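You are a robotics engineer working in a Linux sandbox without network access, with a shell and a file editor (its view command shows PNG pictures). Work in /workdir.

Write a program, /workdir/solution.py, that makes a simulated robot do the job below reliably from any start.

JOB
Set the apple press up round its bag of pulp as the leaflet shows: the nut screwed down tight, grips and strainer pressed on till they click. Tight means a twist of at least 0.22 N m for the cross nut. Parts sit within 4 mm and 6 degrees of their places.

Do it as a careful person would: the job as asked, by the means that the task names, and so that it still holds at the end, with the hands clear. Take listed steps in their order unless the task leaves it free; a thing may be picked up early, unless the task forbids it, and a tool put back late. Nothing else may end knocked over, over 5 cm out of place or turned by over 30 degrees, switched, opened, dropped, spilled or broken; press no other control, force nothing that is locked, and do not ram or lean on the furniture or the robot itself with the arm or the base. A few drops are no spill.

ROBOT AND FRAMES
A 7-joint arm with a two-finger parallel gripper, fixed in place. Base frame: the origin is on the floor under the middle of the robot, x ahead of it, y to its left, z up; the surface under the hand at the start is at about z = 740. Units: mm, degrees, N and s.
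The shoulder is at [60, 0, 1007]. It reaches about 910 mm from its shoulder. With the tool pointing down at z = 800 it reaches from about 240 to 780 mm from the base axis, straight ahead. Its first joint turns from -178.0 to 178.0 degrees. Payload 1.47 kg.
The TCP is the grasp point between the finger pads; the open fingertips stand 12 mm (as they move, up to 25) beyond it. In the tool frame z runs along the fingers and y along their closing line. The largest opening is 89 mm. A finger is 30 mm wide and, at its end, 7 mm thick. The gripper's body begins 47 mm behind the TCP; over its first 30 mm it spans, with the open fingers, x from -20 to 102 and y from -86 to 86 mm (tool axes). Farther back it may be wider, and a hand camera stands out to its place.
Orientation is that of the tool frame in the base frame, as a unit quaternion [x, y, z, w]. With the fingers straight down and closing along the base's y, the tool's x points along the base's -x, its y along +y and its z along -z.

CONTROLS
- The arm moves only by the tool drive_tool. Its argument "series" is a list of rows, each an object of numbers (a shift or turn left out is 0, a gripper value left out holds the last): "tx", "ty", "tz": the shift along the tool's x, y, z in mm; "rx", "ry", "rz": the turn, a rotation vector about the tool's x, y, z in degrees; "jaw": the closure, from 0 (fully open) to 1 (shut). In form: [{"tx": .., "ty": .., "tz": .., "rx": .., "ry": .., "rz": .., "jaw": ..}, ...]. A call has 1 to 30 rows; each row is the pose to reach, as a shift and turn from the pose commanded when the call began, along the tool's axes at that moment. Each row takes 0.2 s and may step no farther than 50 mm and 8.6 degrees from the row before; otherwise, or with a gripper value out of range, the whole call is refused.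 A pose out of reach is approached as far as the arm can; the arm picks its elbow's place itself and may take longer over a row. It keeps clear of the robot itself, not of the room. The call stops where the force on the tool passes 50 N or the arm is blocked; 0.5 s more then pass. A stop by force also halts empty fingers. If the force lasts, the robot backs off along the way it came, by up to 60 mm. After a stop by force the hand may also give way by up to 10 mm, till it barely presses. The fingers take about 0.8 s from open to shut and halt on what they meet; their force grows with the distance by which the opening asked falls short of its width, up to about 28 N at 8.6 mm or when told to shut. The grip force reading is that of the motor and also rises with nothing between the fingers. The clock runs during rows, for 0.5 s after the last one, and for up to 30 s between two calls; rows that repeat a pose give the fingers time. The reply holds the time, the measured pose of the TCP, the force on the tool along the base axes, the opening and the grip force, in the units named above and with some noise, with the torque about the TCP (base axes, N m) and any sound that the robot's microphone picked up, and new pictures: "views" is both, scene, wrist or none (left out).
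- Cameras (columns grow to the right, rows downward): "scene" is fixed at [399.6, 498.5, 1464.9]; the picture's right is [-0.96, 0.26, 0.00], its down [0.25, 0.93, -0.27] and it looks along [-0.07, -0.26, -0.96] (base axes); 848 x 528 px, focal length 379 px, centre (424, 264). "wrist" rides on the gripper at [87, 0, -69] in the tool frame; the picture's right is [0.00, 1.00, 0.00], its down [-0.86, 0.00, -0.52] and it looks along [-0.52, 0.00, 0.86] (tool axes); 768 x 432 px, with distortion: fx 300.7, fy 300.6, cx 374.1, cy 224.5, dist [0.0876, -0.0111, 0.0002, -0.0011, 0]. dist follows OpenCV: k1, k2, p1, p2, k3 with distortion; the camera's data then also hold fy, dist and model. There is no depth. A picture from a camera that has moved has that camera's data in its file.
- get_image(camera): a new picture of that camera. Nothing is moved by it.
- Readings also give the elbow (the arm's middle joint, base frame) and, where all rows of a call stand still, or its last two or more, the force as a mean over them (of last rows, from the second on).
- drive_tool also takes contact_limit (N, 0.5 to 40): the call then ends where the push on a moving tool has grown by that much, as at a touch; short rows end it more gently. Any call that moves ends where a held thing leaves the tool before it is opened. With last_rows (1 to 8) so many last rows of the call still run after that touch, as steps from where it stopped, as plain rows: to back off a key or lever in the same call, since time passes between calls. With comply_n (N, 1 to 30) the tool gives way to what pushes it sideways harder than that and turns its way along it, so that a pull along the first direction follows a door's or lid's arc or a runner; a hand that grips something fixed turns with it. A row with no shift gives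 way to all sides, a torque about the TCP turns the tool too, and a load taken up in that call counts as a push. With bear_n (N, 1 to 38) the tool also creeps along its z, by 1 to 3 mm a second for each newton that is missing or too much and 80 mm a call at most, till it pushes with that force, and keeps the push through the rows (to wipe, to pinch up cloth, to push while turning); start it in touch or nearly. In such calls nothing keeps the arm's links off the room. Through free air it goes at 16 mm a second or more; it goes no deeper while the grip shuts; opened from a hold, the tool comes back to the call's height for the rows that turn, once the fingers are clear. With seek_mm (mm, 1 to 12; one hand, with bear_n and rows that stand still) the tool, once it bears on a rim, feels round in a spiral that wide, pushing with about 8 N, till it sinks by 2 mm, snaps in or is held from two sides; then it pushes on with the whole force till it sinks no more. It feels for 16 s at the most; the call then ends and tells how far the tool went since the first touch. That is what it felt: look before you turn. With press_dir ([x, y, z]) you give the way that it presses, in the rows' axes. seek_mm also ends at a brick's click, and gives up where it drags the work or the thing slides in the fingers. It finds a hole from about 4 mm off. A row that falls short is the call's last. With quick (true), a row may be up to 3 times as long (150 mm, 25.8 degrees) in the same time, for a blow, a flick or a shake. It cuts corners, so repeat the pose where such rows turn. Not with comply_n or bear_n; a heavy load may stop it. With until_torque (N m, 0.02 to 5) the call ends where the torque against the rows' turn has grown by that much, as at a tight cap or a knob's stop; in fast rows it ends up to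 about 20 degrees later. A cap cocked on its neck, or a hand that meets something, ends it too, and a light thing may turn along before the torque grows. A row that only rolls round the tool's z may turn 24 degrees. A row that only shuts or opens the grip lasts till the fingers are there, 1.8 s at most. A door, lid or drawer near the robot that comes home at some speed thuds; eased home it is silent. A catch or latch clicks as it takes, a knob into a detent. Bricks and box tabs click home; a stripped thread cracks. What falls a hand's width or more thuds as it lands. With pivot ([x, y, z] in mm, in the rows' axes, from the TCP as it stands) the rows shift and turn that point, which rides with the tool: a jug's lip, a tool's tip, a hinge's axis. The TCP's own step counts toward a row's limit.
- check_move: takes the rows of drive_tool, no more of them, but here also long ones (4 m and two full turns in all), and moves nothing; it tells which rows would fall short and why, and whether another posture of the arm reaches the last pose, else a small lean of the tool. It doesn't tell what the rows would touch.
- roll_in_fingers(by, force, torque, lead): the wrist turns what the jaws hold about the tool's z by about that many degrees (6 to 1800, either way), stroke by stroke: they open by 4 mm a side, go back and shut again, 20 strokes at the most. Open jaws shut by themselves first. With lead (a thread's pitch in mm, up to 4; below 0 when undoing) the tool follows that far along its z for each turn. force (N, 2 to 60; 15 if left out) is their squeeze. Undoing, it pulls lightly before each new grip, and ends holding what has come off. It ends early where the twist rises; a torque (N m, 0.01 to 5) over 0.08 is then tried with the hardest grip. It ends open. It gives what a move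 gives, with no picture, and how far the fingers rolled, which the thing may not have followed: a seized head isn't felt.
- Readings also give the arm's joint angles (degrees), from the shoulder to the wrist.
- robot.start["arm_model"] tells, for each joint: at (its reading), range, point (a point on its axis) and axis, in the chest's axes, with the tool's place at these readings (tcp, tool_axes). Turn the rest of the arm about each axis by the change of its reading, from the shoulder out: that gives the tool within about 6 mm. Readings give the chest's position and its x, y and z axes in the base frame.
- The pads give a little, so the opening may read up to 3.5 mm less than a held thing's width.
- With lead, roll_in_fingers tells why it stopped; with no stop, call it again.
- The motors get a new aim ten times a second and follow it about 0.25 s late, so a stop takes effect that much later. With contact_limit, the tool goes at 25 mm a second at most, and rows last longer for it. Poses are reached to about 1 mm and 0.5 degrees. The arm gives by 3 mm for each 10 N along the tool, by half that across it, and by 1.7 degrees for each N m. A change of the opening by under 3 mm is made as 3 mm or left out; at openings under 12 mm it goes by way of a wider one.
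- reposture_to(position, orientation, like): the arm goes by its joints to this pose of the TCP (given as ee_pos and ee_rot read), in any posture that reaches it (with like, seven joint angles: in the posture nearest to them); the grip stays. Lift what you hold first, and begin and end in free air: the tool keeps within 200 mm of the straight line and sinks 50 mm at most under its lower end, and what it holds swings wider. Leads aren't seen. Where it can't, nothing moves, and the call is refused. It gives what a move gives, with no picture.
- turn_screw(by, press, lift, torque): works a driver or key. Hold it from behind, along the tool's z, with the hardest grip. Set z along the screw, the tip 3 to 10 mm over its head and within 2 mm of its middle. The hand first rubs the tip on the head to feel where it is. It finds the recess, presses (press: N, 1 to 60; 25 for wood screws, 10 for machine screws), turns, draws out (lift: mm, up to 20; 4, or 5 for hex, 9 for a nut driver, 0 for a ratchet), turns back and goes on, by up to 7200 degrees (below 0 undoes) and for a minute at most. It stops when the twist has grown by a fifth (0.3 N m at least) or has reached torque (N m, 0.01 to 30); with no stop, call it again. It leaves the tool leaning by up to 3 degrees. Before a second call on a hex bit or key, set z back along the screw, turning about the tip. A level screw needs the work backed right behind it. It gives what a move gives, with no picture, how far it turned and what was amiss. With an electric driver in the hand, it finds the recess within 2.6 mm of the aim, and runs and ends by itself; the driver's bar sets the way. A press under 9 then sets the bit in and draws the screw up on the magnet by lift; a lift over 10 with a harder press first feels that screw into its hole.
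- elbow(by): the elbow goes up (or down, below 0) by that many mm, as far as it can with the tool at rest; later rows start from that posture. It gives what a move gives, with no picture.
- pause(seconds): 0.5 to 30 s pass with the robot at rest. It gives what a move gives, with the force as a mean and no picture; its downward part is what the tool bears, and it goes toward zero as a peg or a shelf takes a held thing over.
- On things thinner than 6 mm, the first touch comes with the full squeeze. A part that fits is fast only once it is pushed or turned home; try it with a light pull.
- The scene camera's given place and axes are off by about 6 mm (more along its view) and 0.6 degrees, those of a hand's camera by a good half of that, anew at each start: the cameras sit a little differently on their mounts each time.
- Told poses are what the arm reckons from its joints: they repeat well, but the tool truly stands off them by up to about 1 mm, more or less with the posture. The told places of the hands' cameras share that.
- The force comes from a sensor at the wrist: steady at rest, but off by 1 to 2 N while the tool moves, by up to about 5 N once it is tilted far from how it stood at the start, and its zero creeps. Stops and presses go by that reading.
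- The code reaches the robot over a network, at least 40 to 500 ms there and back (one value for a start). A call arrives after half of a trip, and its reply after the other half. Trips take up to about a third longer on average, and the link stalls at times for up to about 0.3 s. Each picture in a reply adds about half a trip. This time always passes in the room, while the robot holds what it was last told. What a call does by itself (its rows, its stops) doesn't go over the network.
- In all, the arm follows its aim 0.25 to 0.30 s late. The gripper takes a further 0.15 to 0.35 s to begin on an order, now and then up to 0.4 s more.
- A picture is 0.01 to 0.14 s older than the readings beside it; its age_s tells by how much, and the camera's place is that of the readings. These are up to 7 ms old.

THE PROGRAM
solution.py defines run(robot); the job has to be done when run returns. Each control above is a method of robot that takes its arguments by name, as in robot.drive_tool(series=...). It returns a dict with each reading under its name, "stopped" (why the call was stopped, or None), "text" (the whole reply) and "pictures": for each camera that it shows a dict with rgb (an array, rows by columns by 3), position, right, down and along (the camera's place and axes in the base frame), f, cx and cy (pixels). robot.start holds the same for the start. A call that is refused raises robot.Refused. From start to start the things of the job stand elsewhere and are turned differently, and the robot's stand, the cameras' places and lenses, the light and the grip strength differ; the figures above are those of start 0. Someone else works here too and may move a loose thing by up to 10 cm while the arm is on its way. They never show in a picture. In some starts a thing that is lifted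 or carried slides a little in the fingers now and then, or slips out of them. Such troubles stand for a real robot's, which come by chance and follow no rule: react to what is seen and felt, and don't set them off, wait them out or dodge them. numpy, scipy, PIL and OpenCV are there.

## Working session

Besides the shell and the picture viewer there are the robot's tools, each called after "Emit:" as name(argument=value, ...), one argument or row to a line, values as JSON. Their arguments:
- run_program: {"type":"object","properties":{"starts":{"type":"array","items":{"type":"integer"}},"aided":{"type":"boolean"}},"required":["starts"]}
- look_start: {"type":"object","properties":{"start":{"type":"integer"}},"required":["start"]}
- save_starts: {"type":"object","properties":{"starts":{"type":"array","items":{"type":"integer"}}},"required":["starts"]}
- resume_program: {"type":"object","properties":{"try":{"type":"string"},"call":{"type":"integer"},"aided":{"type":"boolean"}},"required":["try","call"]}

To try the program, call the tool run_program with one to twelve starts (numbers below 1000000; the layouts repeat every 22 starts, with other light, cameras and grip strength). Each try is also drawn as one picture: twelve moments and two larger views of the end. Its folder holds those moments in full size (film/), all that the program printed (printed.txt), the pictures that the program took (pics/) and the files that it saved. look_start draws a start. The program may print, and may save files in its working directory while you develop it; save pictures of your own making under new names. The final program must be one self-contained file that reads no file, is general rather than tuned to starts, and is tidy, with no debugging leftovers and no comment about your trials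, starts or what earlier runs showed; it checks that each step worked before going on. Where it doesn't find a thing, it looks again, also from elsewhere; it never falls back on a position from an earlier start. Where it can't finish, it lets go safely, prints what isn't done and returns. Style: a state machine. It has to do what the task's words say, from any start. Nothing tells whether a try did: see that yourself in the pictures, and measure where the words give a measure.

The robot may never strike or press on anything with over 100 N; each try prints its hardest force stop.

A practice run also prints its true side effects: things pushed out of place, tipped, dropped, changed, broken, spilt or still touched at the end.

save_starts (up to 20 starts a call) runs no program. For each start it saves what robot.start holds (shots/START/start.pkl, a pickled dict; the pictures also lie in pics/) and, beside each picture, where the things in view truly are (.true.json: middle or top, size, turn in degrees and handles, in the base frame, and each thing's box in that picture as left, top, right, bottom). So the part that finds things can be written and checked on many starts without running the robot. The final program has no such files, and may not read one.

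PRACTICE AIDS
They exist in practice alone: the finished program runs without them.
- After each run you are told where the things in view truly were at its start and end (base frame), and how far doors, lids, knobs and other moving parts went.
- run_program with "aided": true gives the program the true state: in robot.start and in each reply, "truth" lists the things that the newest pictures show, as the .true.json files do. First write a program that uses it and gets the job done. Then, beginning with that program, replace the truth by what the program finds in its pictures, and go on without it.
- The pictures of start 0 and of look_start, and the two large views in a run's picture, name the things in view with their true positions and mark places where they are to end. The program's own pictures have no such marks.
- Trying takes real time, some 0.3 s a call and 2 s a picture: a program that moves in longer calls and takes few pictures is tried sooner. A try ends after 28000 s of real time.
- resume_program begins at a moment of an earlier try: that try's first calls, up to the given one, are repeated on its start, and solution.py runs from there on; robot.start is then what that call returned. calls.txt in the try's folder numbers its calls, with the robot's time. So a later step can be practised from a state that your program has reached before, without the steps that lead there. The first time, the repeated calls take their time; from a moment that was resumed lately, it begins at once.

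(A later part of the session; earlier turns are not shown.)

```bash
cd /workdir && cat src/d_finding.py
```

```text
# ---------------------------------------------------------------- finding things

ON_BENCH = np.array([8.0, 8.0, 0.5, 0.3, 0.3, 8.0])
NEARLY = np.array([2.0, 2.0, 0.5, 0.3, 0.3, 2.0])
IN_HAND = np.array([2.0, 0.5, 2.0, 1.0, 2.0, 1.2])
SLIGHTLY = np.array([1.5, 1.5, 0.0, 0.0, 0.0, 0.7])
LOOSE = np.array([3.0, 3.0, 2.0, 3.0, 3.0, 4.0])
STOCK = {"green half": 1, "red half": 1, "rack": 1, "half plate": 2, "block": 6, "thrust plate": 1, "dish": 1,
         "nut": 1, "pin": 2, "strainer": 1, "grip": 2}
SHINY = ("nut", "strainer", "dish")  # These take on the colours round them.


class TopView:
    """Pictures laid over each other as seen from above, in a window of a frame on the bench."""
    CELL = 3.0

    def __init__(self, pictures, frame, low, high, known=()):
        self.pictures, self.frame, self.layers = pictures, frame, {}
        self.grid = np.dstack(np.meshgrid(*[np.arange(a, b, self.CELL) for a, b in zip(low, high)]))
        self.free = [picture.uncovered(known) for picture in pictures]
        bench, seen = self.views(BENCH, 0.0)
        self.bare = 2 * (bench * seen).max(0) - seen.max(0)

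    def views(self, colour, z):
        """For each picture: where the level z shows this colour, and where it shows at all."""
        points = apply(self.frame, np.dstack([self.grid, np.full(self.grid.shape[:2], z)]))
        places = [picture.project(points) for picture in self.pictures]
        return (np.array([sample(picture.mask([colour]), at) for picture, at in zip(self.pictures, places)]),
                np.array([sample(free, at) for free, at in zip(self.free, places)]))

    def share(self, colour, z):
        """How well the pictures agree on a colour at a level."""
        if (colour, z) not in self.layers:
            shown, seen = self.views(colour, z)
            self.layers[colour, z] = (shown * seen).sum(0) / (seen.sum(0) + 0.2)
        return self.layers[colour, z]

    def largest_patch(self, cells, narrowest):
        """The places of the largest patch of these cells, without its narrow parts."""
        size = int(narrowest / self.CELL)
        cells = cv2.morphologyEx(cells.astype(np.uint8), cv2.MORPH_OPEN, np.ones((size, size), np.uint8))
        count, labels, stats, _ = cv2.connectedComponentsWithStats(cells)
        return self.grid[labels == (1 + stats[1:, cv2.CC_STAT_AREA].argmax() if count > 1 else -1)]

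    def stencils(self, shape, rest):
        """Pairs of a layer and the stencil that a shape in this resting pose would fill in it."""
        count = int(shape.radius / self.CELL) + 6
        side = np.arange(-count, count + 1) * self.CELL
        floor = level(np.dstack(np.meshgrid(side, side)).reshape(-1, 2), 0)
        share, colours = shape.first_hit(apply(inverse(rest), 8000 * UP), apply(inverse(rest), floor))
        heights = np.where(share < 1, 8000 * (1 - share), -1).reshape(len(side), -1)
        colours, covered = colours.reshape(heights.shape), heights > 0
        bands = np.floor((heights.max() - heights) / max(7, heights.max() / 8))
        groups = [covered & (colours == colour) & (bands == band) for colour in shape.palette for band in range(9)]
        groups = [group for group in groups if group.sum() > 0.025 * covered.sum()]
        total = sum(np.sqrt(group.sum()) for group in groups)
        pairs = [(self.share(colours[group][0], round(heights[group].mean())), group / np.sqrt(group.sum()) / total)
                 for group in groups]
        away = cv2.distanceTransform((~covered).astype(np.uint8), cv2.DIST_L2, 3) * self.CELL
        rim = (away > 3) & (away < 13)
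        return pairs + [(self.bare, 0.25 * (rim / rim.sum() - covered / covered.sum()))]

    def guesses(self, shape, rest, count):
        """The likeliest poses of a shape that rests so, best first."""
        pairs = self.stencils(shape, rest)
        size = len(pairs[0][1])
        yaws = np.arange(0, 360, np.clip(np.degrees(6 / shape.radius), 4, 12))
        scores = np.zeros((len(yaws), *self.bare.shape), np.float32)
        for score, yaw in zip(scores, yaws):
            spin = cv2.getRotationMatrix2D((size // 2, size // 2), -yaw, 1)
            for layer, stencil in pairs:
                score += cv2.filter2D(layer, -1, cv2.warpAffine(stencil.astype(np.float32), spin, (size, size)),
                                      borderType=cv2.BORDER_CONSTANT)
        poses, top = [], scores.max()
        while len(poses) < count and scores.max() > max(0.6 * top, 0.4):
            k, row, column = np.unravel_index(scores.argmax(), scores.shape)
            poses.append(self.frame @ shift(*self.grid[row, column]) @ turn(z=yaws[k]) @ rest)
            near = length(self.grid - self.grid[row, column]) < max(16, 0.5 * shape.radius)
            scores[:, near] *= (np.abs(wrap(2 * (yaws - yaws[k]))) > 60)[:, None]
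        return poses


def nearest(pictures, point, count=4):
    """The pictures that show a point best."""
    def cost(picture):
        pixel = picture.project(point)
        return length(picture.pose[:3, 3] - point) + 0.4 * length(pixel - picture.centre) + 1e3 * ~picture.holds(pixel)
    return sorted(pictures, key=cost)[:count]


def overlap(thing, other):
    """Whether two things reach well into each other."""
    if thing.kind in RACK_SEATS and getattr(other, "kind", None) == "rack":
        return False
    for (shape, pose), (body, place) in ((thing, other), (other, thing)):
        cores = [0.5 * (corners + corners.mean(0)) for corners, _ in shape.solids]
        if (body.distance(apply(inverse(place) @ pose, np.vstack(cores))) < -2.5).mean() > 0.06:
            return True
    return False


def in_view(thing, picture, others):
    """Whether a picture has most of a thing in it, unhidden."""
    corners = apply(thing.pose, 0.8 * thing.shape.corners + 0.2 * thing.shape.middle)
    seen, eye = picture.holds(picture.project(corners), 10), picture.pose[:3, 3]
    for shape, pose in [*picture.fingers, *others]:
        seen &= shape.first_hit(apply(inverse(pose), eye), apply(inverse(pose), corners))[0] >= 1
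    return seen.mean() > 0.6


def rate(thing, pictures, others):
    """How well the pictures' colours and edges bear a thing out, from 0 to 1."""
    edges = support(*thing, pictures, others)
    return max(np.sqrt(likeness(*thing, pictures, others) * edges), 0.9 * edges if thing.kind in SHINY else edges - 0.2)


def in_fingers(shape, guess, pads, picture, rounds, others):
    """The pose of a held part, fitted from a guess.  A pin sways on its short head, and its shaft shows faintly."""
    pose = fit([(shape, guess)], [picture], IN_HAND, pads, rounds, others) @ guess
    if shape is SHAPES["pin"]:
        angles = box(np.arange(-8, 8.1, 0.4), np.arange(-6, 6.1, 0.5), (0,))
        axes = np.array([np.cross(pads[:3, 1], pose[:3, 2]), pads[:3, 1], pose[:3, 2]])
        sways = [about(pose[:3, 3] + 98 * pose[:3, 2], turn(*angle @ axes)) for angle in angles]
        pose = best_of(shape, pose, sways, (angles ** 2).sum(1) / 2500, picture, others)
        pose = fit([(shape, pose)], [picture], (1, 0.5, 1, 1, 1.5, 0.3), pads, FINE[1:], others) @ pose
    return pose


def best_fit(kind, guess, pictures, others, spread=ON_BENCH):
    """A rating and a thing: the guess, or the guess turned end for end if that explains more, fitted to the pictures."""
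    centre = centre_of(SHAPES[kind], guess)
    pictures, rated = nearest(pictures, centre), []
    flips = (0, 180) if kind in ("grip", "strainer", "nut") and abs(guess[2, 2]) < 0.7 else (0,)
    for flip, first in itertools.product(flips, (COARSE, WIDE) if kind in (*SHINY, "grip") else (COARSE,)):
        pose = about(centre, turn(z=flip)) @ guess
        thing = Thing(kind, refine(SHAPES[kind], pose, pictures, spread, first + FINE, others))
        rated.append((rate(thing, pictures, others), thing))
    return max(rated, key=lambda pair: pair[0] ** 2 * edge_marks(*pair[1], pictures, others).sum())


class Site:
    """What is known of the bench: the press, what stands round it, and where the parts are."""
    LIKELY = 0.42

    def __init__(self, press, pictures, shoulder):
        self.press, self.spindle, self.loose, self.fitted = press, Thing("spindle", press.pose), [], []
        self.fixtures = [(FEET, press.pose)]
        view = TopView(pictures, press.pose, (-700, -850), (700, 850), self.assembly)
        bench = view.largest_patch(view.bare > 0.5, 15)
        if len(bench) < 5000:
            raise Trouble("the bench isn't in view")
        self.low, self.high = np.percentile(bench, [0.2, 99.8], axis=0)
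        inside = ((view.grid > self.low) & (view.grid < self.high)).all(-1)
        hidden = view.largest_patch(inside & (view.bare < -0.5), 130)
        if len(hidden):
            foot = hidden[ConvexHull(hidden).vertices]
            leaflet = np.r_[level(foot, 0), level(foot + [140, 0], 270)]
            self.fixtures.append((Shape([(leaflet, WHITE)], step=12), press.pose))
        (front, right), (back, left) = self.low, self.high
        walls = [box((back, back + 300), (-900, 900), (0, 900)), box((-900, 900), (left, left + 300), (0, 900)),
                 box((front, back), (right - 400, right - 130), (0, 300))]
        self.bounds = [(Shape([(wall, WHITE)], step=100), press.pose) for wall in walls]
        self.bounds.append((Shape([(lathe((75, -400), (75, 60)), WHITE)], step=20), shift(*shoulder)))

    @property
    def bench_z(self):
        return self.press.pose[2, 3]

    @property
    def assembly(self):
        return [self.press, self.spindle, *self.fitted]

    def things(self, *but):
        return [thing for thing in [*self.assembly, *self.loose, *self.fixtures] if not any(thing is b for b in but)]

    def on_press(self, part):
        """Whether a part lies on the press or in the dish's guide rather than free on the bench."""
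        x, y, z = apply(inverse(self.press.pose), part.centre)
        return np.hypot(x, y) < 160 and z > 60 or part.kind == "dish" and np.hypot(x - DISH_X, y) < 15

    def settled(self, part):
        """The pose in which a part that was let go over the bench comes to rest; its own if it is on something else."""
        if self.on_press(part) or any(thing.kind == "rack" and gap(part, thing) < 1 for thing in self.loose):
            return part.pose
        rest = resting(part.shape, -part.pose[2, :3])
        spin = part.pose[:3, :3] @ rest[:3, :3].T
        return shift(*part.centre[:2], self.bench_z) @ turn(z=bearing(spin[:2, 0] + [spin[1, 1], -spin[0, 1]])) @ rest

    def refresh(self, things, picture, drift):
        """Measures anew those of these things that a picture shows well: a part may shift as the next goes on."""
        for thing in things:
            others, before = [(shape, drift @ pose) for shape, pose in self.things(thing)], drift @ thing.pose
            guess, least = drift @ self.press.pose @ thing.seat, max(0.4, support(thing.shape, before, [picture], others) - 0.02)
            if thing.kind == "nut":
                angles = np.arange(-30, 30.1, 0.5)
                guess = best_of(thing.shape, before, [about(before[:3, 3], turn(z=a)) for a in angles], np.abs(angles) / 600, picture, others)
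            rating, pose = best_refined(thing.shape, [before, guess], [picture], SLIGHTLY, WIDE[1:] + FINE, others)
            if len(Edges(picture, thing.shape, pose, others).points) > 30 and rating > least:
                thing.pose = inverse(drift) @ pose
            for grip in [part for part in self.fitted if part.kind == "grip" and thing.kind == "nut"]:
                grip.pose = thing.pose @ grip.seat

    def find_again(self, part, picture):
        """Measures a part on the bench anew, where it was or, if it has been moved, near by.  Gives its rating."""
        others = self.things(part)
        rated = [best_fit(part.kind, part.pose, [picture], others)]
        rest = resting(part.shape, -part.pose[2, :3])
        if rated[0][0] < 0.65 and part.kind not in RACK_SEATS:
            middle = apply(inverse(self.press.pose), part.centre)[:2]
            view = TopView([picture], self.press.pose, middle - 200, middle + 200, others)
            for guess in view.guesses(part.shape, rest, 2):
                rating, thing = best_fit(part.kind, guess, [picture], others)
                rated.append((rating - 0.1 - any(overlap(thing, other) for other in others), thing))
        rating, seen = max(rated, key=lambda pair: pair[0])
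        part.pose = seen.pose
        return rating

    def missing(self, kind):
        return STOCK[kind] - sum(thing.kind == kind for thing in self.loose + self.fitted)

    def review(self, pictures, around):
        """Forgets the loose things near a point that the pictures should show and don't.  True if there are any."""
        gone = []
        for thing in self.loose:
            others = self.things(thing)
            clear = [picture for picture in pictures if length(thing.centre - around) < 220 and in_view(thing, picture, others)]
            if clear and thing.kind != "rack" and best_fit(thing.kind, thing.pose, clear, others, NEARLY)[0] < 0.6 * self.LIKELY:
                gone.append(thing)
        self.loose = [thing for thing in self.loose if thing not in gone]
        return bool(gone)

    def search(self, kinds, pictures, around=None, every_side=False):
        """Looks in the pictures for missing things of these kinds, all over the bench or around a point."""
        low, high = self.low, self.high
        if around is not None:
            middle = apply(inverse(self.press.pose), around)[:2]
            low, high = np.maximum(low, middle - 240), np.minimum(high, middle + 240)
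        for kind in kinds:
            if not self.missing(kind) or (high - low).min() < 30:
                continue
            view = TopView(pictures, self.press.pose, low, high, self.things())
            rests = RESTS[kind] if every_side else RESTS[kind][:USUAL_SIDES.get(kind, 1)]
            guesses = [pose for rest in rests for pose in view.guesses(SHAPES[kind], rest, 2 * self.missing(kind) + 2)]
            guesses += [rack.pose @ shift(x, 0, RACK_SEATS[kind]) for rack in self.loose for x in RACK_HOLES
                        if rack.kind == "rack" and kind in RACK_SEATS]
            self.adopt(kind, guesses, pictures, ON_BENCH)

    def adopt(self, kind, guesses, pictures, spread):
        """Takes those guesses of missing things that the pictures bear out best."""
        known = self.things()
        rated = sorted((best_fit(kind, pose, pictures, known, spread) for pose in guesses), key=lambda pair: -pair[0])
        for rating, thing in rated:
            if rating > self.LIKELY and self.missing(kind) and not any(overlap(thing, other) for other in self.things()):
                self.loose.append(thing)
```

```bash
cd /workdir && sed -n 135,192p src/b_parts.py; sed -n 1,12p src/c_pictures.py; cat src/e_arm.py
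```

```text
         "grip": [-UP, (1, 0, 0), UP], "dish": [-UP, (1, 0, 0), (0, 1, 0), UP], "pin": [(1, 0, 0)], "strainer": [(1, 0, 0), UP]}
USUAL_SIDES = {"nut": 2, "grip": 2, "pin": 0, "strainer": 0}
RESTS = {kind: [resting(SHAPES[kind], side) for side in sides] for kind, sides in SIDES.items()}
RESTS.update({kind: [np.eye(4)] for kind in ("rack", "press")})


class Thing:
    """A thing of the job and where it is; it unpacks as (shape, pose).  Once it is part of
    the assembly, its seat is where it is meant to be in the press's frame."""

    def __init__(self, kind, pose):
        self.kind, self.shape, self.pose, self.seat = kind, SHAPES[kind], pose, np.eye(4)

    def __iter__(self):
        return iter((self.shape, self.pose))

    @property
    def centre(self):
        return apply(self.pose, self.shape.middle)


# ---------------------------------------------------------------- the hand

MAX_OPENING = 89.0


def fingertip(opening):
    """How far the fingertips stand beyond the TCP."""
    return float(np.interp(opening, [0, 18, 27, 40, 54, 71, 89], [23.9, 24.8, 24.8, 23.9, 21.9, 18.1, 12]))


HAND = Shape([(np.r_[box((-20, 30), (-48, 48), (-47,)), box((-25, 31), (-52, 52), (-75, -100)),
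                     box((-38, 38), (-50, 50), (-135, -160))], WHITE),
              (box((-39, 39), (-54, 39), (-160, -205)), WHITE),
              (box((-59, -24), (-26, 26), (-82, -124)), DARK),
              (apply(shift(93, 0, -79) @ turn(y=-31), box((-15, 15), (-15, 15), (-14, 8))), DARK),
              (np.r_[box((36, 44), (-7, 7), (-120, -132)), box((80, 92), (-7, 7), (-82, -92))], DARK)], step=8)
# An open finger's outline as the hand camera sees it: lines with y counted from the pad, and the way out across each.
FINGER_OUTLINE = [((-14.2, 0, -22), (-14.2, 0, 5), (-1.5, 0, 0)), ((-9, 0, 11), (9, 0, 11), (0, -1, 0)),
                  ((14, 3.3, 12.3), (14, 6.3, 12.3), (0.9, 0, 0.5)), ((15, 7.8, 9), (15, 7.8, -3), (0, 1, 0)),
                  ((14, 9.55, -8), (14, 9.6, -24), (0, 1, 0))]
FINGER_SHAPES = {}


def finger_shape(opening):
    opening = int(round(opening))
    if opening not in FINGER_SHAPES:
        gap, tip, solids = opening / 2, fingertip(opening), []
        for side in (1, -1):
            def span(near, far):
                return side * (gap + near), side * (gap + far)
            solids += [(box((-15, 15), span(0, 7), (tip, tip - 38)), DARK),
                       (np.r_[box((-9, 9), span(6, 11), (tip - 6, tip - 30)),
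                              box((-12, 12), span(6, 19), (tip - 36, tip - 50))], DARK),
                       (np.r_[box((-15, 15), span(2, 24), (tip - 42, tip - 50)),
                              box((-15, 15), span(-8, 47 - 0.05 * opening), (tip - 68, tip - 84))], DARK)]
        FINGER_SHAPES[opening] = Shape(solids, step=4)
    return FINGER_SHAPES[opening]


# ---------------------------------------------------------------- pictures

# Each colour is a stretch of (log red/green, log blue/green), taken from the bench's own, and a spread.
HUES = [(BENCH, (0.0, 0.0), (0.02, 0.02), 0.04), (WOOD, (0.33, -0.16), (0.47, -0.34), 0.065),
        (RED, (0.75, 0.12), (1.9, 0.0), 0.12), (GREEN, (-0.32, -0.26), (-0.75, -0.48), 0.08),
        (YELLOW, (0.22, -0.58), (0.5, -1.6), 0.11), (BLUE, (0.02, 0.42), (-0.55, 0.75), 0.08),
        (WHITE, (0.12, 0.21), (0.19, 0.07), 0.045), (CLOTH, (0.23, -0.03), (0.255, -0.09), 0.025)]
FINGERS_IN_VIEW = (0.0, 38.0, 104.0)




# ---------------------------------------------------------------- the arm

def tool_down(heading, pitch=0.0):
    """The fingers down, the hand camera looking toward the heading; a pitch lifts the camera over them."""
    return turn(z=heading) @ turn(y=pitch + 180)


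CAMERA_AT, CAMERA_VIEW = np.array([87.0, 0.0, -69.0]), np.array([-0.5175, 0.0, 0.8557])


def viewpoint(target, heading, pitch, distance):
    """The tool pose from which the hand camera looks at the target."""
    return shift(*target) @ tool_down(heading, pitch) @ shift(*-(CAMERA_AT + distance * CAMERA_VIEW))


class Kinematics:
    """The arm's joints, kept to the posture with the elbow up in the plane of the reach."""
    MOVING = [0, 1, 3, 4, 5, 6]
    MAST, MAST_ROOM = np.array([-110.0, 160.0]), [120] * 5 + [142] * 3

    def __init__(self, start):
        model, chest = start["arm_model"], shift(*start["chest position"])
        chest[:3, :3] = np.transpose(start["chest axes"])
        self.at, self.range = np.array(model["at"]), np.array(model["range"])
        self.points = apply(chest, model["point"])
        self.axes = unit(np.array(model["axis"]) @ chest[:3, :3].T)
        tool = shift(*model["tcp"])
        tool[:3, :3] = Rotation.from_matrix(np.transpose(model["tool_axes"])).as_matrix()
        self.tool, self.shoulder = chest @ tool, self.points[1]
        self.crosses = [np.cross(np.eye(3), axis) for axis in self.axes]

    def forward(self, joints):
        """For rows of joint angles: the tool's poses and the joints' points and axes."""
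        angles = np.radians(np.atleast_2d(joints) - self.at)
        R, p = np.tile(np.eye(3), (len(angles), 1, 1)), np.zeros((len(angles), 3))
        points, axes = [], []
        for angle, point, axis, K in zip(angles.T, self.points, self.axes, self.crosses):
            points.append(R @ point + p)
            axes.append(R @ axis)
            R = R @ (np.eye(3) + np.sin(angle)[:, None, None] * K + (1 - np.cos(angle))[:, None, None] * (K @ K))
            p = points[-1] - R @ point
        poses = np.tile(np.eye(4), (len(angles), 1, 1))
        poses[:, :3, :3], poses[:, :3, 3] = R, p
        return poses @ self.tool, np.stack(points, 1), np.stack(axes, 1)

    def solve(self, poses):
        """Joint angles for tool poses, and which of the poses the arm reaches with ease."""
        poses = np.reshape(poses, (-1, 4, 4))
        wrists = poses[:, :3, 3] - 247 * poses[:, :3, 2] - self.shoulder
        joints = np.tile([0.0, 15.0, 0.0, 85.0, 0.0, 75.0, 0.0], (len(poses), 1))
        joints[:, 0] = bearing(wrists.T)
        joints[:, 6] = joints[:, 0] + 270 - bearing(poses[:, :3, 1].T)
        for _ in range(22):
            reached, points, axes = self.forward(joints)
            twist = Rotation.from_matrix(poses[:, :3, :3] @ reached[:, :3, :3].transpose(0, 2, 1)).as_rotvec()
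            error = np.c_[poses[:, :3, 3] - reached[:, :3, 3], 300 * twist]
            slopes = np.concatenate([np.cross(axes, reached[:, None, :3, 3] - points), 300 * axes], 2)[:, self.MOVING]
            normal = slopes @ slopes.transpose(0, 2, 1) + 30 * np.eye(6)
            step = np.degrees(np.linalg.solve(normal, slopes @ error[:, :, None])[:, :, 0])
            joints[:, self.MOVING] += step / np.maximum(1, np.abs(step).max(1, keepdims=True) / 20)
            joints[:, 3] = np.maximum(joints[:, 3], 22)
        joints[:, [0, 4, 6]] = wrap(joints[:, [0, 4, 6]])
        inside = ((joints > self.range[:, 0] + 4) & (joints < self.range[:, 1] - 4)).all(1)
        chain = np.array([*np.linspace(points[:, 3], points[:, 5], 6), points[:, 6], reached[:, :3, 3]])
        inside &= (length(chain[..., :2] - self.MAST).T > self.MAST_ROOM).all(1)
        return joints, inside & (length(error) < 0.5) & (joints[:, [1, 3, 5]] > [-65, 26, -40]).all(1)

    def can_follow(self, poses):
        """Whether the arm reaches all the poses of a short way in one posture."""
        joints, reached = self.solve(poses)
        return reached.all() and np.ptp(joints, axis=0).max() < 150

    def strain(self, joints):
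        """A cost that grows toward the joints' ends, a stretched arm and a straight wrist."""
        room = np.minimum(joints - self.range[:, 0], self.range[:, 1] - joints).min(-1)
        return (np.clip(1 - room / 30, 0, 1) + np.clip((40 - joints[..., 3]) / 18, 0, 1)
                + np.clip((35 - joints[..., 5]) / 20, 0, 1.5) + np.abs(joints[..., 6]) / 400)

    def links(self, joints):
        """Balls that hold the arm from its elbow to its wrist: their centres and radii."""
        _, points, axes = self.forward(joints)
        elbow, wrist, last = points[0, 3], points[0, 5], points[0, 6]
        forearm = [wrist - axes[0, 4] * back for back in (0, 55, 110, 165, 220, 280)]
        return np.array([elbow, *forearm, last - 70 * axes[0, 6], (wrist + last) / 2]), \
            np.array([85, 62, 58, 55, 55, 60, 70, 42, 50])


class Arm:
    """Drives the tool to poses of the base frame and keeps the latest readings."""
    ROW_KEYS = ("tx", "ty", "tz", "rx", "ry", "rz")

    def __init__(self, robot):
        self.robot, self.kinematics, self.camera = robot, Kinematics(robot.start), Camera()
        self.heard = ""
        self.note(robot.start)
        self.aim = self.pose
        self.camera_at = inverse(self.pose) @ Picture(robot.start["pictures"]["wrist"], self.camera).told

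    def note(self, reply):
        self.stopped = reply.get("stopped") or ("out of reach" if "out of reach" in reply.get("text", "") else None)
        self.heard += str(reply.get("heard", ""))
        self.pose = shift(*reply["ee_pos"])
        self.pose[:3, :3] = Rotation.from_quat(reply["ee_rot"]).as_matrix()
        self.joints = np.array(reply["joint angles"], float)
        self.force, self.torque = np.array(reply["wrist_force"]), np.array(reply["torque"])
        self.opening = reply["width"]

    def drive(self, poses, opening=None, **options):
        """Goes through the poses, one a row.  True if it got to the last."""
        for first in range(0, len(poses), 30):
            part = poses[first:first + 30]
            rows = [dict(zip(self.ROW_KEYS, map(float, as_vector(inverse(self.aim) @ pose)))) for pose in part]
            if opening is not None:
                rows[0]["jaw"] = float(np.clip(1 - opening / MAX_OPENING, 0, 1))
            self.note(self.robot.drive_tool(series=rows, **options))
            if self.stopped:
                self.aim = nearest_on([self.aim, *part], self.pose[:3, 3]) if "row's line" in self.stopped else self.pose
                return False
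            self.aim = part[-1]
        return True

    def line(self, goal, step=30.0, start=None):
        """Rows from the commanded pose, or another start, straight to the goal."""
        start = self.aim if start is None else start
        change = as_vector(inverse(start) @ goal)
        count = int(np.ceil(max(length(change[:3]) / step, length(change[3:]) / 6, 1)))
        return [blend(start, goal, k / count) for k in range(1, count + 1)]

    def move(self, goal, step=30.0, **options):
        return self.drive(self.line(goal, step), **options)

    def settle(self, goal, within=0.4):
        """A move in free air that is repeated till the measured pose is at the goal."""
        self.drive(self.line(goal, 15) + [goal])
        for _ in range(2):
            miss = as_vector(inverse(goal) @ self.pose)
            if self.stopped or length(miss[:3]) < within and length(miss[3:]) < within:
                break
            self.aim = blend(self.aim, self.pose, 0.8)
            self.drive(self.line(goal) + [goal])

    def bear(self, poses, force, **options):
        """Goes through the poses while pressing straight down with a force."""
        if len(poses):
            self.drive(poses, bear_n=force, press_dir=(-self.aim[2, :3]).tolist(), **options)
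            self.aim = self.pose

    def set_opening(self, opening):
        self.drive([self.aim], opening)

    def rest(self, seconds=0.5):
        self.note(self.robot.pause(seconds=seconds))

    def reposture(self, goal, joints):
        """Goes to a pose by the joints.  False if the robot finds no way."""
        try:
            self.note(self.robot.reposture_to(position=goal[:3, 3].tolist(), like=[float(j) for j in joints],
                                              orientation=Rotation.from_matrix(goal[:3, :3]).as_quat().tolist()))
        except self.robot.Refused:
            return False
        self.aim = self.pose
        return True

    def swing(self, goal):
        """Goes to a pose high over the bench, in legs, and ends with the elbow up."""
        (first, last), _ = self.kinematics.solve([self.aim, goal])
        first[6] = self.joints[6] + wrap(first[6] - self.joints[6])
        legs = np.linspace(first, last, 2 + int(abs(last[0] - first[0]) / 75))
        for begin, end in zip(legs, legs[1:]):
            way = list(self.kinematics.forward(np.linspace(begin, end, 2 + int(np.abs(end - begin).sum() / 7)))[0])
            if not self.reposture(way[-1], end) and self.move(way[0]) and self.drive(way):
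                self.reposture(way[-1], end)
            self.check_way()
        if np.abs(self.joints - last)[[2, 6]].max() > 40:
            raise Trouble("the arm is in an awkward posture")

    def ascent(self, pose, height, is_clear):
        """Poses that rise from a pose to a height, drawn in or out where the reach asks for it and the way is clear."""
        inward = (self.kinematics.shoulder - pose[:3, 3]) * [1, 1, 0]
        rise = max(height - pose[2, 3], 0)
        rises, pulls = np.r_[np.linspace(0, rise, 2 + int(rise / 45)), rise], np.arange(-240, 401, 20)
        grid = np.array([[shift(*unit(inward) * pull + UP * z) @ pose for pull in pulls] for z in rises])
        joints, reached = self.kinematics.solve(grid)
        cost = np.abs(pulls) + 1e4 * ~reached.reshape(len(rises), -1)
        cost += 1e3 * (joints[:, 3].reshape(cost.shape) < np.minimum(26 + rises / 12, 45)[:, None])
        cost[-1] += 1e3 * (joints[-len(pulls):, 1] < -26)
        way = [pose]
        for poses, order in zip(grid[1:], np.argsort(cost[1:])):
            way.append(next(poses[k] for k in order if pulls[k] == 0
                            or all(is_clear(blend(way[-1], poses[k], share)) for share in (1, 0.7, 0.4))))
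        return way

    def follow(self, poses, opening=None, or_short=False):
        """Goes through poses in free air; where that will do, only as far as the arm reaches."""
        rows, last = [], self.aim
        for pose in poses:
            if np.abs(pose - last).max() > 0.01:
                rows += self.line(pose, 48, start=last)
            last = pose
        self.drive(rows + [last], opening)
        if not (or_short and self.stopped == "out of reach"):
            self.check_way()

    def check_way(self):
        if self.stopped:
            raise Trouble("it left the fingers" if "left the tool" in self.stopped else "the arm was stopped on its way")

    def travel(self, goal, height, is_clear, opening=None):
        """Goes up to a height, over and down to the goal."""
        if self.aim[2, 3] < height - 10:
            self.follow(self.ascent(self.aim, height, is_clear))
        way = self.ascent(goal, height, is_clear)[::-1]
        self.swing(way[0])
        self.follow(way, opening)

    def look(self):
        """A picture of the hand camera, placed by the reading of the TCP, which the moves go by."""
        reply = self.robot.drive_tool(series=[{"tz": 0.0}], views="wrist")
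        self.note(reply)
        picture = Picture(reply["pictures"]["wrist"], self.camera)
        self.pose[:3, :3] = (picture.told @ inverse(self.camera_at))[:3, :3]
        picture.told = self.pose @ self.camera_at
        picture.fingers = [(finger_shape(self.opening), self.pose)]
        return picture
```

```bash
cd /workdir && cat src/f_planning.py src/g_steps.py
```

```text
# ---------------------------------------------------------------- choosing a grasp

def all_round(z, width):
    return [((0, 0, z), turn(z=a)[:3, 0], width, 0.0) for a in range(0, 180, 15)]


def slat(k, z, cost):
    return apply(turn(z=16.3 * k), (79.6, 0, z)), turn(z=16.3 * k)[:3, 0], 8.8, cost


X, Y = np.eye(3)[:2]
SLATS = [((77.5, 0, 97), X, 13.0, 0.0), *[slat(k, 97, 0.5 * abs(k)) for k in (-5, -3, -2, 2, 3, 5)],
         *[slat(k, 8, 2.0) for k in (-5, -2, 2, 5)]]
# Where the pads may take a part: a point, the closing line, the width there and a cost.
HANDLES = {
    "green half": SLATS, "red half": SLATS,
    "pin": all_round(96, 18.8) + all_round(99, 18.8),
    "half plate": [((CRIB, y, 27), X, 22.0, abs(y) / 50) for y in range(-24, 25, 8)] + [((37.6, 0, 7), X, 73.5, 3.0)],
    "block": [((x, 0, 16), Y, 22.0, abs(x) / 25) for x in range(-40, 41, 10)]
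    + [((x, 0, 12), axis, width, 3.0) for x in (-53, -20, 0, 20, 53) for axis, width in ((Y, 22.0), (UP, 24.0))],
    "thrust plate": all_round(20, 33.6),
    "nut": [((0, 0, 16), Y, 30.0, 0.0), ((0, 0, 8), Y, 30.0, 1.0), ((0, 0, 12), UP, 24.0, 0.0)]
    + [((x, 0, z), X, 9.6, 0.0) for x in (-PEG_X, PEG_X) for z in (32, 35)],
    "grip": all_round(27, 24.0) + [((0, 0, 22), UP, 44.0, 1.0)],
    "dish": [((x, 0, 35), X, 3.0, 0.3) for x in (-48.5, 48.5)]
    + [((x, y, 35), Y, 3.0, 0.5) for x in (-24, 24) for y in (-26.5, 26.5)]
    + [((x, 0, z), Y, 56.0, 2.0 * (z < 20)) for x in (-28, 28) for z in (10, 34)] + [((x, 0, 22), UP, 44.0, 2.0) for x in (-40, 40)],
    "strainer": all_round(31, 27.6) + all_round(35, 27.6),
}
BITES = {4: 0.6, 8: 0.15, 12: 0.0}
SIDEWAYS = {-11: 0.8, -8: 0.3, 0: 0.0, 8: 0.3, 11: 0.8}
STEEPEST, TIGHTEST, FAR, BACK = 72.0, 1.0, 16.0, 36.0
FIT, SHIFT, BY_PEG, TOPPLE = "fit it", "shift it on the bench", "tip or drag it by a peg", "let it topple"


class Grasps:
    """All the ways to hold one kind of part, as poses of the tool in the part's frame."""

    def __init__(self, kind):
        rows = []
        for point, across, width, cost in HANDLES[kind]:
            first = unit(np.cross(np.cross(across, UP if abs(across[2]) < 0.5 else Y), across))
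            for y, angle in itertools.product((across, -across), range(0, 360, 10)):
                frame = shift(*point)
                frame[:3, :3] = np.c_[np.cross(y, first), y, first] @ turn(y=angle)[:3, :3]
                rows += [(frame @ shift(-side, 0, bite - fingertip(width)), width, cost + BITES[bite] + SIDEWAYS[side])
                         for bite in BITES for side in SIDEWAYS]
        self.shape, self.fits = SHAPES[kind], {}
        self.tools, self.widths, self.costs = (np.array(column) for column in zip(*rows))
        self.tips = np.array([fingertip(width) for width in self.widths])
        if kind == "pin":
            eyes = self.tools[:, :3, :3] @ CAMERA_AT + self.tools[:, :3, 3]
            shaft_span = np.degrees(np.arccos((unit(eyes) * unit(eyes - 80 * UP)).sum(1)))
            self.costs += 0.3 * np.maximum(13 - shaft_span, 0)

    def suit(self, purpose):
        """Which grasps suit a purpose: the nut is fitted along its axis, and is only lifted by its hub."""
        if self.shape is not SHAPES["nut"]:
            return np.ones(len(self.tools), bool)
        along_axis = (self.tools[:, 2, 2] < -0.999) & (length(self.tools[:, :2, 3]) < 1)
        return {BY_PEG: self.widths < 12, FIT: along_axis}.get(purpose, self.widths > 12)

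    def above(self, pose, floor):
        """Which grasps lean no more than they may and keep the hand above the floor, with the part at this pose."""
        upward, heights = pose[2, :3] @ self.tools[:, :3, :3], self.tools[:, :3, 3] @ pose[2, :3] + pose[2, 3]
        tips = self.tips * upward[:, 2] - 15 * np.abs(upward[:, 0]) - (self.widths / 2 + 16) * np.abs(upward[:, 1])
        usable = (heights + tips > floor + 2) & (-upward[:, 2] > np.cos(np.radians(STEEPEST)))
        usable[usable] = heights[usable] + (upward[usable] @ HAND.corners.T).min(1) > floor + 6
        return usable

    def fit(self, k):
        """Whether the hand touches the part with its pads alone."""
        if k not in self.fits:
            self.fits[k] = all(gap((shape, self.tools[k]), (self.shape, np.eye(4))) > 1.0
                               for shape in (finger_shape(self.widths[k] + 5), HAND))
        return self.fits[k]


def gap(one, other):
    """A lower bound of the distance between two things, each (shape, pose), up to FAR."""
    least = FAR
    for (shape, pose), (body, place) in ((one, other), (other, one)):
        between = inverse(place) @ pose
        middle = apply(between, shape.middle)
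        if length(middle - np.clip(middle, body.low, body.high)) > shape.radius + FAR:
            return FAR
        points = apply(between, shape.points)
        points = points[((points > body.low - FAR) & (points < body.high + FAR)).all(1)]
        if len(points):
            least = min(least, body.distance(points).min())
    return least


class Move:
    """What is to be done with a part: where the tool picks it and how the tool then holds it (both in the
    part's frame), its width there, the opening to come with, how far it comes in along the fingers,
    and the poses on the part's way, the last one its goal."""

    def __init__(self, part, purpose, pick, tool, width, opening, back, route):
        self.part, self.purpose, self.pick, self.tool, self.width = part, purpose, pick, tool, width
        self.opening, self.back, self.route, self.origin = opening, back, route, part.pose


class Planner:
    """Chooses grasps that the arm reaches and that keep the hand clear of everything."""
    RISES = (20, 55, 100, 160, 230)

    def __init__(self, site, kinematics):
        self.site, self.kinematics, self.grasps = site, kinematics, {}

    def grasps_of(self, kind):
        if kind not in self.grasps:
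            self.grasps[kind] = Grasps(kind)
        return self.grasps[kind]

    def postures(self, tools):
        """The joint angles for tool poses, and a cost for each that is infinite out of reach."""
        keys = np.round(np.c_[tools[:, :3, 3] / 14, tools[:, :3, 1:3].reshape(-1, 6) * 12]).astype(int)
        _, first, which = np.unique(keys, axis=0, return_index=True, return_inverse=True)
        joints, reached = self.kinematics.solve(tools[first])
        lifts = np.clip(BENCH_Z + SPINDLE_Z + 70 - tools[first, 2, 3], 50, 110)
        lifted, liftable = self.kinematics.solve([shift(z=lift) @ tool for lift, tool in zip(lifts, tools[first])])
        strain = np.maximum(self.kinematics.strain(joints), self.kinematics.strain(lifted))
        strain[~reached | ~liftable | (np.abs(lifted - joints).max(1) > 60)] = np.inf
        lean = np.degrees(np.arccos(np.clip(-tools[:, 2, 2], -1, 1)))
        slant = np.degrees(np.arccos(np.clip(-tools[:, 2, :3] @ CAMERA_VIEW, -1, 1)))
        return joints[which.ravel()], strain[which.ravel()] + 0.5 * (lean / 45) ** 2 + 0.3 * (slant / 50) ** 2 + np.abs(tools[:, 2, 1])

    def clearance(self, tools, opening, joints, but=()):
        """How near the hand and arm come to anything at these tool poses and above the first and last of them."""
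        centres, radii = self.kinematics.links(joints)
        things, least = self.site.things(*but) + self.site.bounds, min(FAR, (centres[:, 2] - radii).min() - self.site.bench_z)
        ends = [tools[0]] + [tools[-1]] * bool(np.abs(tools[-1] - tools[0])[:2].max() > 0.1)
        for tool in [*tools[::-1], *(shift(z=rise) @ end for rise in self.RISES for end in ends)]:
            balls = centres + tool[:3, 3] - tools[-1][:3, 3]
            for shape, pose in things:
                least = min(least, gap((finger_shape(opening), tool), (shape, pose)), gap((HAND, tool), (shape, pose)) - 1.5)
                if shape is not self.site.bounds[-1][0]:
                    least = min(least, (shape.distance(apply(inverse(pose), balls)) - radii).min())
                if least < TIGHTEST:
                    return least
        return least

    def crowding(self, tools, opening, joints, but=()):
        """A cost that grows as the clearance shrinks."""
        clear = self.clearance(tools, opening, joints, but)
        if clear < TIGHTEST or len(tools) > 1 and not self.kinematics.can_follow(tools):
            return np.inf
        return 5 / clear - 5 / FAR

    def tilted(self, part, angle):
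        """The part's pose with its far side raised by an angle, as fingers that reach out so will leave it."""
        outward = unit((part.centre - self.kinematics.shoulder) * [1, 1, 0])
        pose = about(part.centre, turn(*angle * np.cross(outward, UP))) @ part.pose
        return shift(z=apply(part.pose, part.shape.corners)[:, 2].min() - apply(pose, part.shape.corners)[:, 2].min()) @ pose

    def choose(self, parts, purpose, routes, shun, tilt=0.0):
        """The best move of one of the parts along one of the routes, or None.  Shunned grasps cost more."""
        grasps, floor = self.grasps_of(parts[0].kind), self.site.bench_z
        origins, goals = [self.tilted(part, tilt) for part in parts], [route[-1] for route in routes]
        pickable = [grasps.suit(purpose) & grasps.above(origin, floor) for origin in origins]
        placeable = [grasps.above(goal, floor) & np.any(pickable, 0) for goal in goals]
        if not np.any(placeable):
            return None
        pick_joints, pick_costs = self.posture_table(origins, grasps, pickable & np.any(placeable, 0))
        place_joints, place_costs = self.posture_table(goals, grasps, np.array(placeable))
        costs = pick_costs[:, None] + place_costs[None] + grasps.costs
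        for tool in shun:
            costs += 0.8 * (np.einsum("nij,ij->n", grasps.tools[:, :3, :3], tool[:3, :3]) > 2.9)
        known, best, lowest = {}, None, np.inf
        for p, r, k in zip(*np.unravel_index(np.argsort(costs, axis=None), costs.shape)):
            cost, part, tool, width = costs[p, r, k], parts[p], grasps.tools[k], grasps.widths[k]
            if cost >= lowest - 0.1 or len(known) > (400 if best else 2500):
                break
            if not grasps.fit(k):
                continue
            grasp, opening = origins[p] @ tool, width + 11 + tilt / 3
            ends = [([pose @ tool for pose in routes[r]], width + 8, place_joints[r, k]), ([grasp], opening, pick_joints[p, k])]
            keys = [(np.round(np.array(tools)[[0, -1], :3] * [30, 30, 30, 1]).astype(int).tobytes(), wide) for tools, wide, _ in ends]
            for key, end in zip(keys, ends):
                if key not in known and cost + sum(known.get(key, 0) for key in keys) < lowest:
                    known[key] = self.crowding(*end, [part])
            cost += sum(known.get(key, np.inf) for key in keys)
            back = self.way_in(part, grasp, opening, pick_joints[p, k]) if cost < lowest else None
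            if back is not None:
                best, lowest = Move(part, purpose, inverse(part.pose) @ grasp, tool, width, opening, back, routes[r]), cost
                best.cost = cost
        return best

    def way_in(self, part, grasp, opening, joints):
        """0 if the fingers can come straight down to a grasp, BACK if they can come in lengthwise, else None."""
        def misses_part(tools):
            return all(gap((finger_shape(opening), tool), part) > 1 for tool in tools)
        if misses_part(shift(z=z) @ grasp for z in (0, 6, 14, 28, 50, 80)):
            return 0.0
        tools = [grasp @ shift(z=-BACK * share) for share in (1, 0.6, 0.3, 0)]
        if misses_part(tools) and self.clearance(tools, opening, joints, [part]) > TIGHTEST:
            return BACK if self.clearance(tools[:1], opening, joints) > TIGHTEST else None
        return None

    def best_route(self, part, hold, width, routes):
        """The best of the routes for a part that sits so in the fingers, or None if none is open."""
        ways = [np.array(route) @ inverse(hold) for route in routes]
        joints, costs = self.postures(np.array([tools[-1] for tools in ways]))
        best, lowest = None, np.inf
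        for k in np.argsort(costs)[:40]:
            low = min(apply(ways[k][-1], shape.corners)[:, 2].min() for shape in (HAND, finger_shape(width + 8)))
            if costs[k] < lowest and low > self.site.bench_z + 1:
                cost = costs[k] + self.crowding(ways[k], width + 8, joints[k], [part])
                best, lowest = (routes[k], cost) if cost < lowest else (best, lowest)
        return best

    def posture_table(self, poses, grasps, usable):
        """Joint angles and costs for each pose of a part and each grasp; infinite costs for those not usable."""
        which, ks = np.nonzero(usable)
        joints, costs = np.zeros((*usable.shape, 7)), np.full(usable.shape, np.inf)
        joints[which, ks], costs[which, ks] = self.postures(np.array(poses)[which] @ grasps.tools[ks])
        return joints, costs

    def pressing(self, point):
        """The best tool pose that has the shut fingertips on a point from above."""
        tools = np.array([shift(*point) @ tool_down(heading, pitch) @ shift(z=-fingertip(0))
                          for heading in range(0, 360, 15) for pitch in (0, -8, 8)])
        joints, costs = self.postures(tools)
        costs += 20 * (1 + tools[:, 2, 2])
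        for k in np.flatnonzero(np.isfinite(costs)):
            costs[k] += self.crowding([shift(z=8) @ tools[k]], 0, joints[k])
        if np.isinf(costs.min()):
            raise Trouble("the fingers can't get at it")
        return tools[costs.argmin()]

    def view_of(self, part):
        """A tool pose over the press from which the hand camera sees a part there."""
        way = bearing(part.centre - self.kinematics.shoulder)
        views = np.array([viewpoint(part.centre, way + side, 25, max(BENCH_Z + 480 - part.centre[2], 200))
                          for side in range(90, 271, 30)])
        return views[self.postures(views)[1].argmin()]

    def next_move(self, parts, routes, shun):
        """A move that gains something; else one that lays a part where there is such a move; else one that lets it topple."""
        move, rests = self.gaining_move(parts, routes, shun), RESTS[parts[0].kind]
        for tilt, part in itertools.product((0, 16, 22, 28), parts):
            for rest in [resting(part.shape, -part.pose[2, :3]), *rests[:2] * (tilt == 0)]:
                move = move or self.shifting(part, [rest], shun, lambda: self.gaining_move([part], routes, ()), tilt)
            move = move or (self.dragging(part, shun) if tilt == 0 else None)
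        for rest, angle, part in itertools.product(rests[:2], (20, 35, 50, 62), parts):
            if move is None and np.abs(rest[2, :3] - part.pose[2, :3]).max() > 0.3:
                move = self.choose([part], TOPPLE, self.to_free_spots(part, self.toppling(part.shape, rest, angle)), shun)
        return move

    def gaining_move(self, parts, routes, shun):
        """The move that fits one of the parts, else one that stands a part upright, else None."""
        move, upright = self.choose(parts, FIT, routes, shun), RESTS[parts[0].kind][0]
        for part in parts:
            if move is None and part.pose[2, 2] < 0.8 < upright[2, 2]:
                move = self.tipping(part, shun) or self.shifting(part, [upright], shun, lambda: True)
        return move

    @staticmethod
    def toppling(shape, rest, angle):
        """The poses that lean by an angle from a resting pose, and from which a shape surely falls back into it."""
        def down(lean, way):
            return -(turn(*turn(z=way)[:3, 0] * lean) @ rest)[2, :3]
        return [grounded(shape, down(angle, way)) for way in range(0, 360, 90)
                if resting(shape, down(angle + 10, way))[2, :3] @ rest[2, :3] > 0.9]

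    def to_free_spots(self, part, poses):
        """Routes that set a part down in one of these poses, turned any way, where the bench is free."""
        return [[shift(*spot + UP * z) @ turn(z=yaw) @ pose for z in (25, 0)]
                for spot in self.free_spots(part) for pose in poses for yaw in range(0, 360, 30)]

    def shifting(self, part, poses, shun, useful, tilt=0.0):
        """A move to a free spot of the bench, where the part, in one of these poses, has to pass a test."""
        here, routes = part.pose, self.to_free_spots(part, poses)
        for _ in range(12):
            move = self.choose([part], SHIFT, routes, shun, tilt)
            if move is None:
                break
            part.pose = move.route[-1]
            passed, part.pose = useful(), here
            if passed:
                return move
            routes = [route for route in routes if np.abs(route[-1] - move.route[-1])[:3, :3].max() > 0.1]
        return None

    def tipping(self, nut, shun):
        """The move that rolls a nut from its side over the rim of its hub; None for any other part."""
        if nut.kind != "nut" or abs(nut.pose[2, 2]) > 0.7:
            return None
        bore = nut.pose[:3, 2]
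        axis, angle = unit(np.cross(bore, UP)), angle_between(bore, UP)
        rim = nut.pose[:3, 3] - HUB_RADIUS * np.cross(axis, bore)
        return self.choose([nut], BY_PEG, [[shift(z=0.6 * share) @ about(rim, turn(*axis * angle * share)) @ nut.pose
                                         for share in np.linspace(0, 1, 7)[1:]]], shun)

    def dragging(self, nut, shun):
        """The move that draws a far nut nearer by a peg; None for any other part."""
        inward = (self.kinematics.shoulder - nut.centre) * [1, 1, 0]
        if nut.kind != "nut" or length(inward) < 700:
            return None
        routes = [[shift(*apply(turn(z=angle), unit(inward)) * way) @ nut.pose for way in (40, 80, 120, 160)] for angle in range(-45, 46, 15)]
        routes = [route for route in routes if all(gap((nut.shape, pose), thing) > 10 for pose in route for thing in self.site.things(nut))]
        return self.choose([nut], BY_PEG, routes, shun)

    def free_spots(self, part, count=3):
        """Points of the bench with room round them, handy for the arm."""
        site = self.site
        grid = np.dstack(np.meshgrid(*[np.arange(a + 60, b - 59, 20) for a, b in zip(site.low, site.high)]))
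        spots = apply(site.press.pose, level(grid.reshape(-1, 2), 0))
        room = np.minimum(grid - site.low, site.high - grid).min(-1).ravel() + 30
        for (shape, pose), z in itertools.product(site.things(part), (8, 66)):
            room = np.minimum(room, shape.distance(apply(inverse(pose), spots + z * UP)))
        room -= part.shape.radius
        reach = length((spots - self.kinematics.shoulder)[:, :2])
        cost = np.maximum(70 - room, 0) + 0.3 * np.abs(reach - 450) + 0.03 * length(spots - part.centre) + 1e4 * (room < 12)
        chosen = []
        while len(chosen) < count and cost.min() < 1e4:
            chosen.append(spots[cost.argmin()])
            cost[length(spots - chosen[-1]) < 90] = np.inf
        return chosen


# ---------------------------------------------------------------- the leaflet's steps

class Step:
    """A part's place in the press's frame, the ways to it as shifts from that place, and the turns that it may
    have there.  Its bearers, each a thing's number in the assembly and a point of it, are what it has to meet;
    its gate, given likewise, is what it has to get past on the way.  A part that has to be fastened stands
    proud of its place till it is.  From less than the slack over its goal, it can only slide home."""

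    def __init__(self, kind, place, ways, bearers, turns=(0,), proud=0.0, gate=(), slack=2.5):
        self.kind, self.place, self.ways, self.turns, self.proud = kind, place, ways, turns, proud
        self.bearers, self.gate, self.slack = bearers, gate, slack

    def frame(self, assembly, bearers=()):
        """The press's frame, moved as the bearers are off their seats."""
        if self.kind == "grip":
            return assembly[NUT].pose
        press, bearers = assembly[PRESS].pose, bearers or self.bearers
        meant = np.array([point for _, point in bearers], float)
        found = np.array([apply(inverse(press) @ assembly[k].pose @ inverse(assembly[k].seat), point) for k, point in bearers])
        yaw = wrap(bearing(found[-1] - found[0]) - bearing(meant[-1] - meant[0])) * (length((meant[-1] - meant[0])[:2]) > 10)
        return press @ shift(*found.mean(0)) @ turn(z=yaw) @ shift(*-meant.mean(0))

    def concerned(self, assembly):
        """The parts of the assembly that this one has to meet or get past."""
        return [assembly[k] for k in sorted({k for k, _ in [*self.bearers, *self.gate]} - {PRESS})]

    def routes(self, frame):
        return [[frame @ shift(*offset) @ self.place @ turn(z=angle) for offset in [*way, (0, 0, self.proud)]]
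                for way in self.ways for angle in self.turns]

    def seats(self, frame):
        """The poses that a part may have in its place, or nearly in it."""
        turns = range(0, 180, 10) if self.kind == "nut" else (0,)
        return [frame @ shift(z=z) @ self.place @ turn(z=angle) for z in (0, 5, 11) for angle in turns]

    def seat_of(self, part, frame):
        """The place, with that of its turns that is nearest to the part's."""
        yaw = bearing((inverse(frame @ self.place) @ part.pose)[:2, 0])
        return self.place @ turn(z=yaw if self.turns is ANY_TURN else min(self.turns, key=lambda angle: abs(wrap(yaw - angle))))

    def has(self, part, frame, fastened):
        """Whether a part is in its place.  One that is fastened there can only be off by the error of the measure."""
        over, within = (0.0, 5.0) if fastened else (self.proud, 3.5)
        offset, middle = inverse(frame @ self.seat_of(part, frame)) @ part.pose, part.shape.middle
        miss = apply(offset, middle) - middle
        if self.kind == "block" and offset[2, 3] + CRIB * abs(offset[2, 0]) + 11 * abs(offset[2, 1]) > 2.4:
            return False
        return length(miss - UP * np.clip(miss[2], 0, over)) < within and length(as_vector(offset)[3:]) < 5


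def from_above(height):
    return [[(0, 0, height)]]


def block_step(layer, side):
    """A block lies in the notches of the two battens or blocks under it."""
    frame, under = turn(z=90 * layer) @ shift(0, CRIB * side, 178 + 16 * layer), HALF_PLATES + 2 * layer
    return Step("block", frame, from_above(18), [(under + k, apply(frame, (x, 0, 0))) for k, x in enumerate((CRIB, -CRIB))], END_FOR_END)


def half_plate_step(side):
    """A half plate goes down between the spindle and the basket's rib; the second one lies true to the first."""
    gate = [(PRESS, BAG_Z * UP), (BASKET + (side < 0), (72 * side, 0, BAG_Z))]
    bearers = gate if side > 0 else [(HALF_PLATES, (0, -CRIB, BAG_Z)), gate[0], (HALF_PLATES, (0, CRIB, BAG_Z))]
    return Step("half plate", shift(z=BAG_Z) @ turn(z=90 - 90 * side), [[(10 * side, 0, 33), (0, 0, 33)]], bearers, gate=gate)


ANY_TURN, END_FOR_END = range(0, 360, 15), (0, 180)
PRESS, BASKET, HALF_PLATES, NUT = 0, 2, 6, 15
THRUST_Z, NUT_Z = 234.0, 260.0
BY_PRESS = [(PRESS, TRAY_Z * UP)]
LEAFLET = [
    *[Step(kind, shift(z=TRAY_Z) @ turn(z=90 - 90 * side), [[(6 * side, 0, 92), (6 * side, 0, 3.5), (0, 0, 3.5)]], BY_PRESS)
      for kind, side in (("green half", 1), ("red half", -1))],
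    *[Step("pin", shift(0, PIN_Y * side, 77.5), from_above(89),
           [(k, (0, PIN_Y * side, BAG_Z)) for k in (PRESS, BASKET, BASKET + 1, BASKET + 1)], ANY_TURN, slack=8) for side in (1, -1)],
    *[half_plate_step(side) for side in (1, -1)],
    *[block_step(layer, side) for layer in range(3) for side in (1, -1)],
    Step("thrust plate", shift(z=THRUST_Z), from_above(SPINDLE_Z - THRUST_Z + 10), BY_PRESS, ANY_TURN),
    Step("nut", shift(z=NUT_Z), from_above(SPINDLE_Z - NUT_Z + 10), BY_PRESS, ANY_TURN, 11.5),
    *[Step("grip", shift(PEG_X * side, 0, 19.2), from_above(30), [(NUT, None)], ANY_TURN, 1.3, slack=14) for side in (1, -1)],
    Step("dish", shift(DISH_X), [[(x, y, 9), (0, 0, 9)] for x, y in ((-58, 0), (-14, 62), (-14, -62))], BY_PRESS, END_FOR_END, slack=4),
    Step("strainer", shift(OUTLET_X, 0, 58), from_above(26), BY_PRESS, ANY_TURN, 1.0),
]
```

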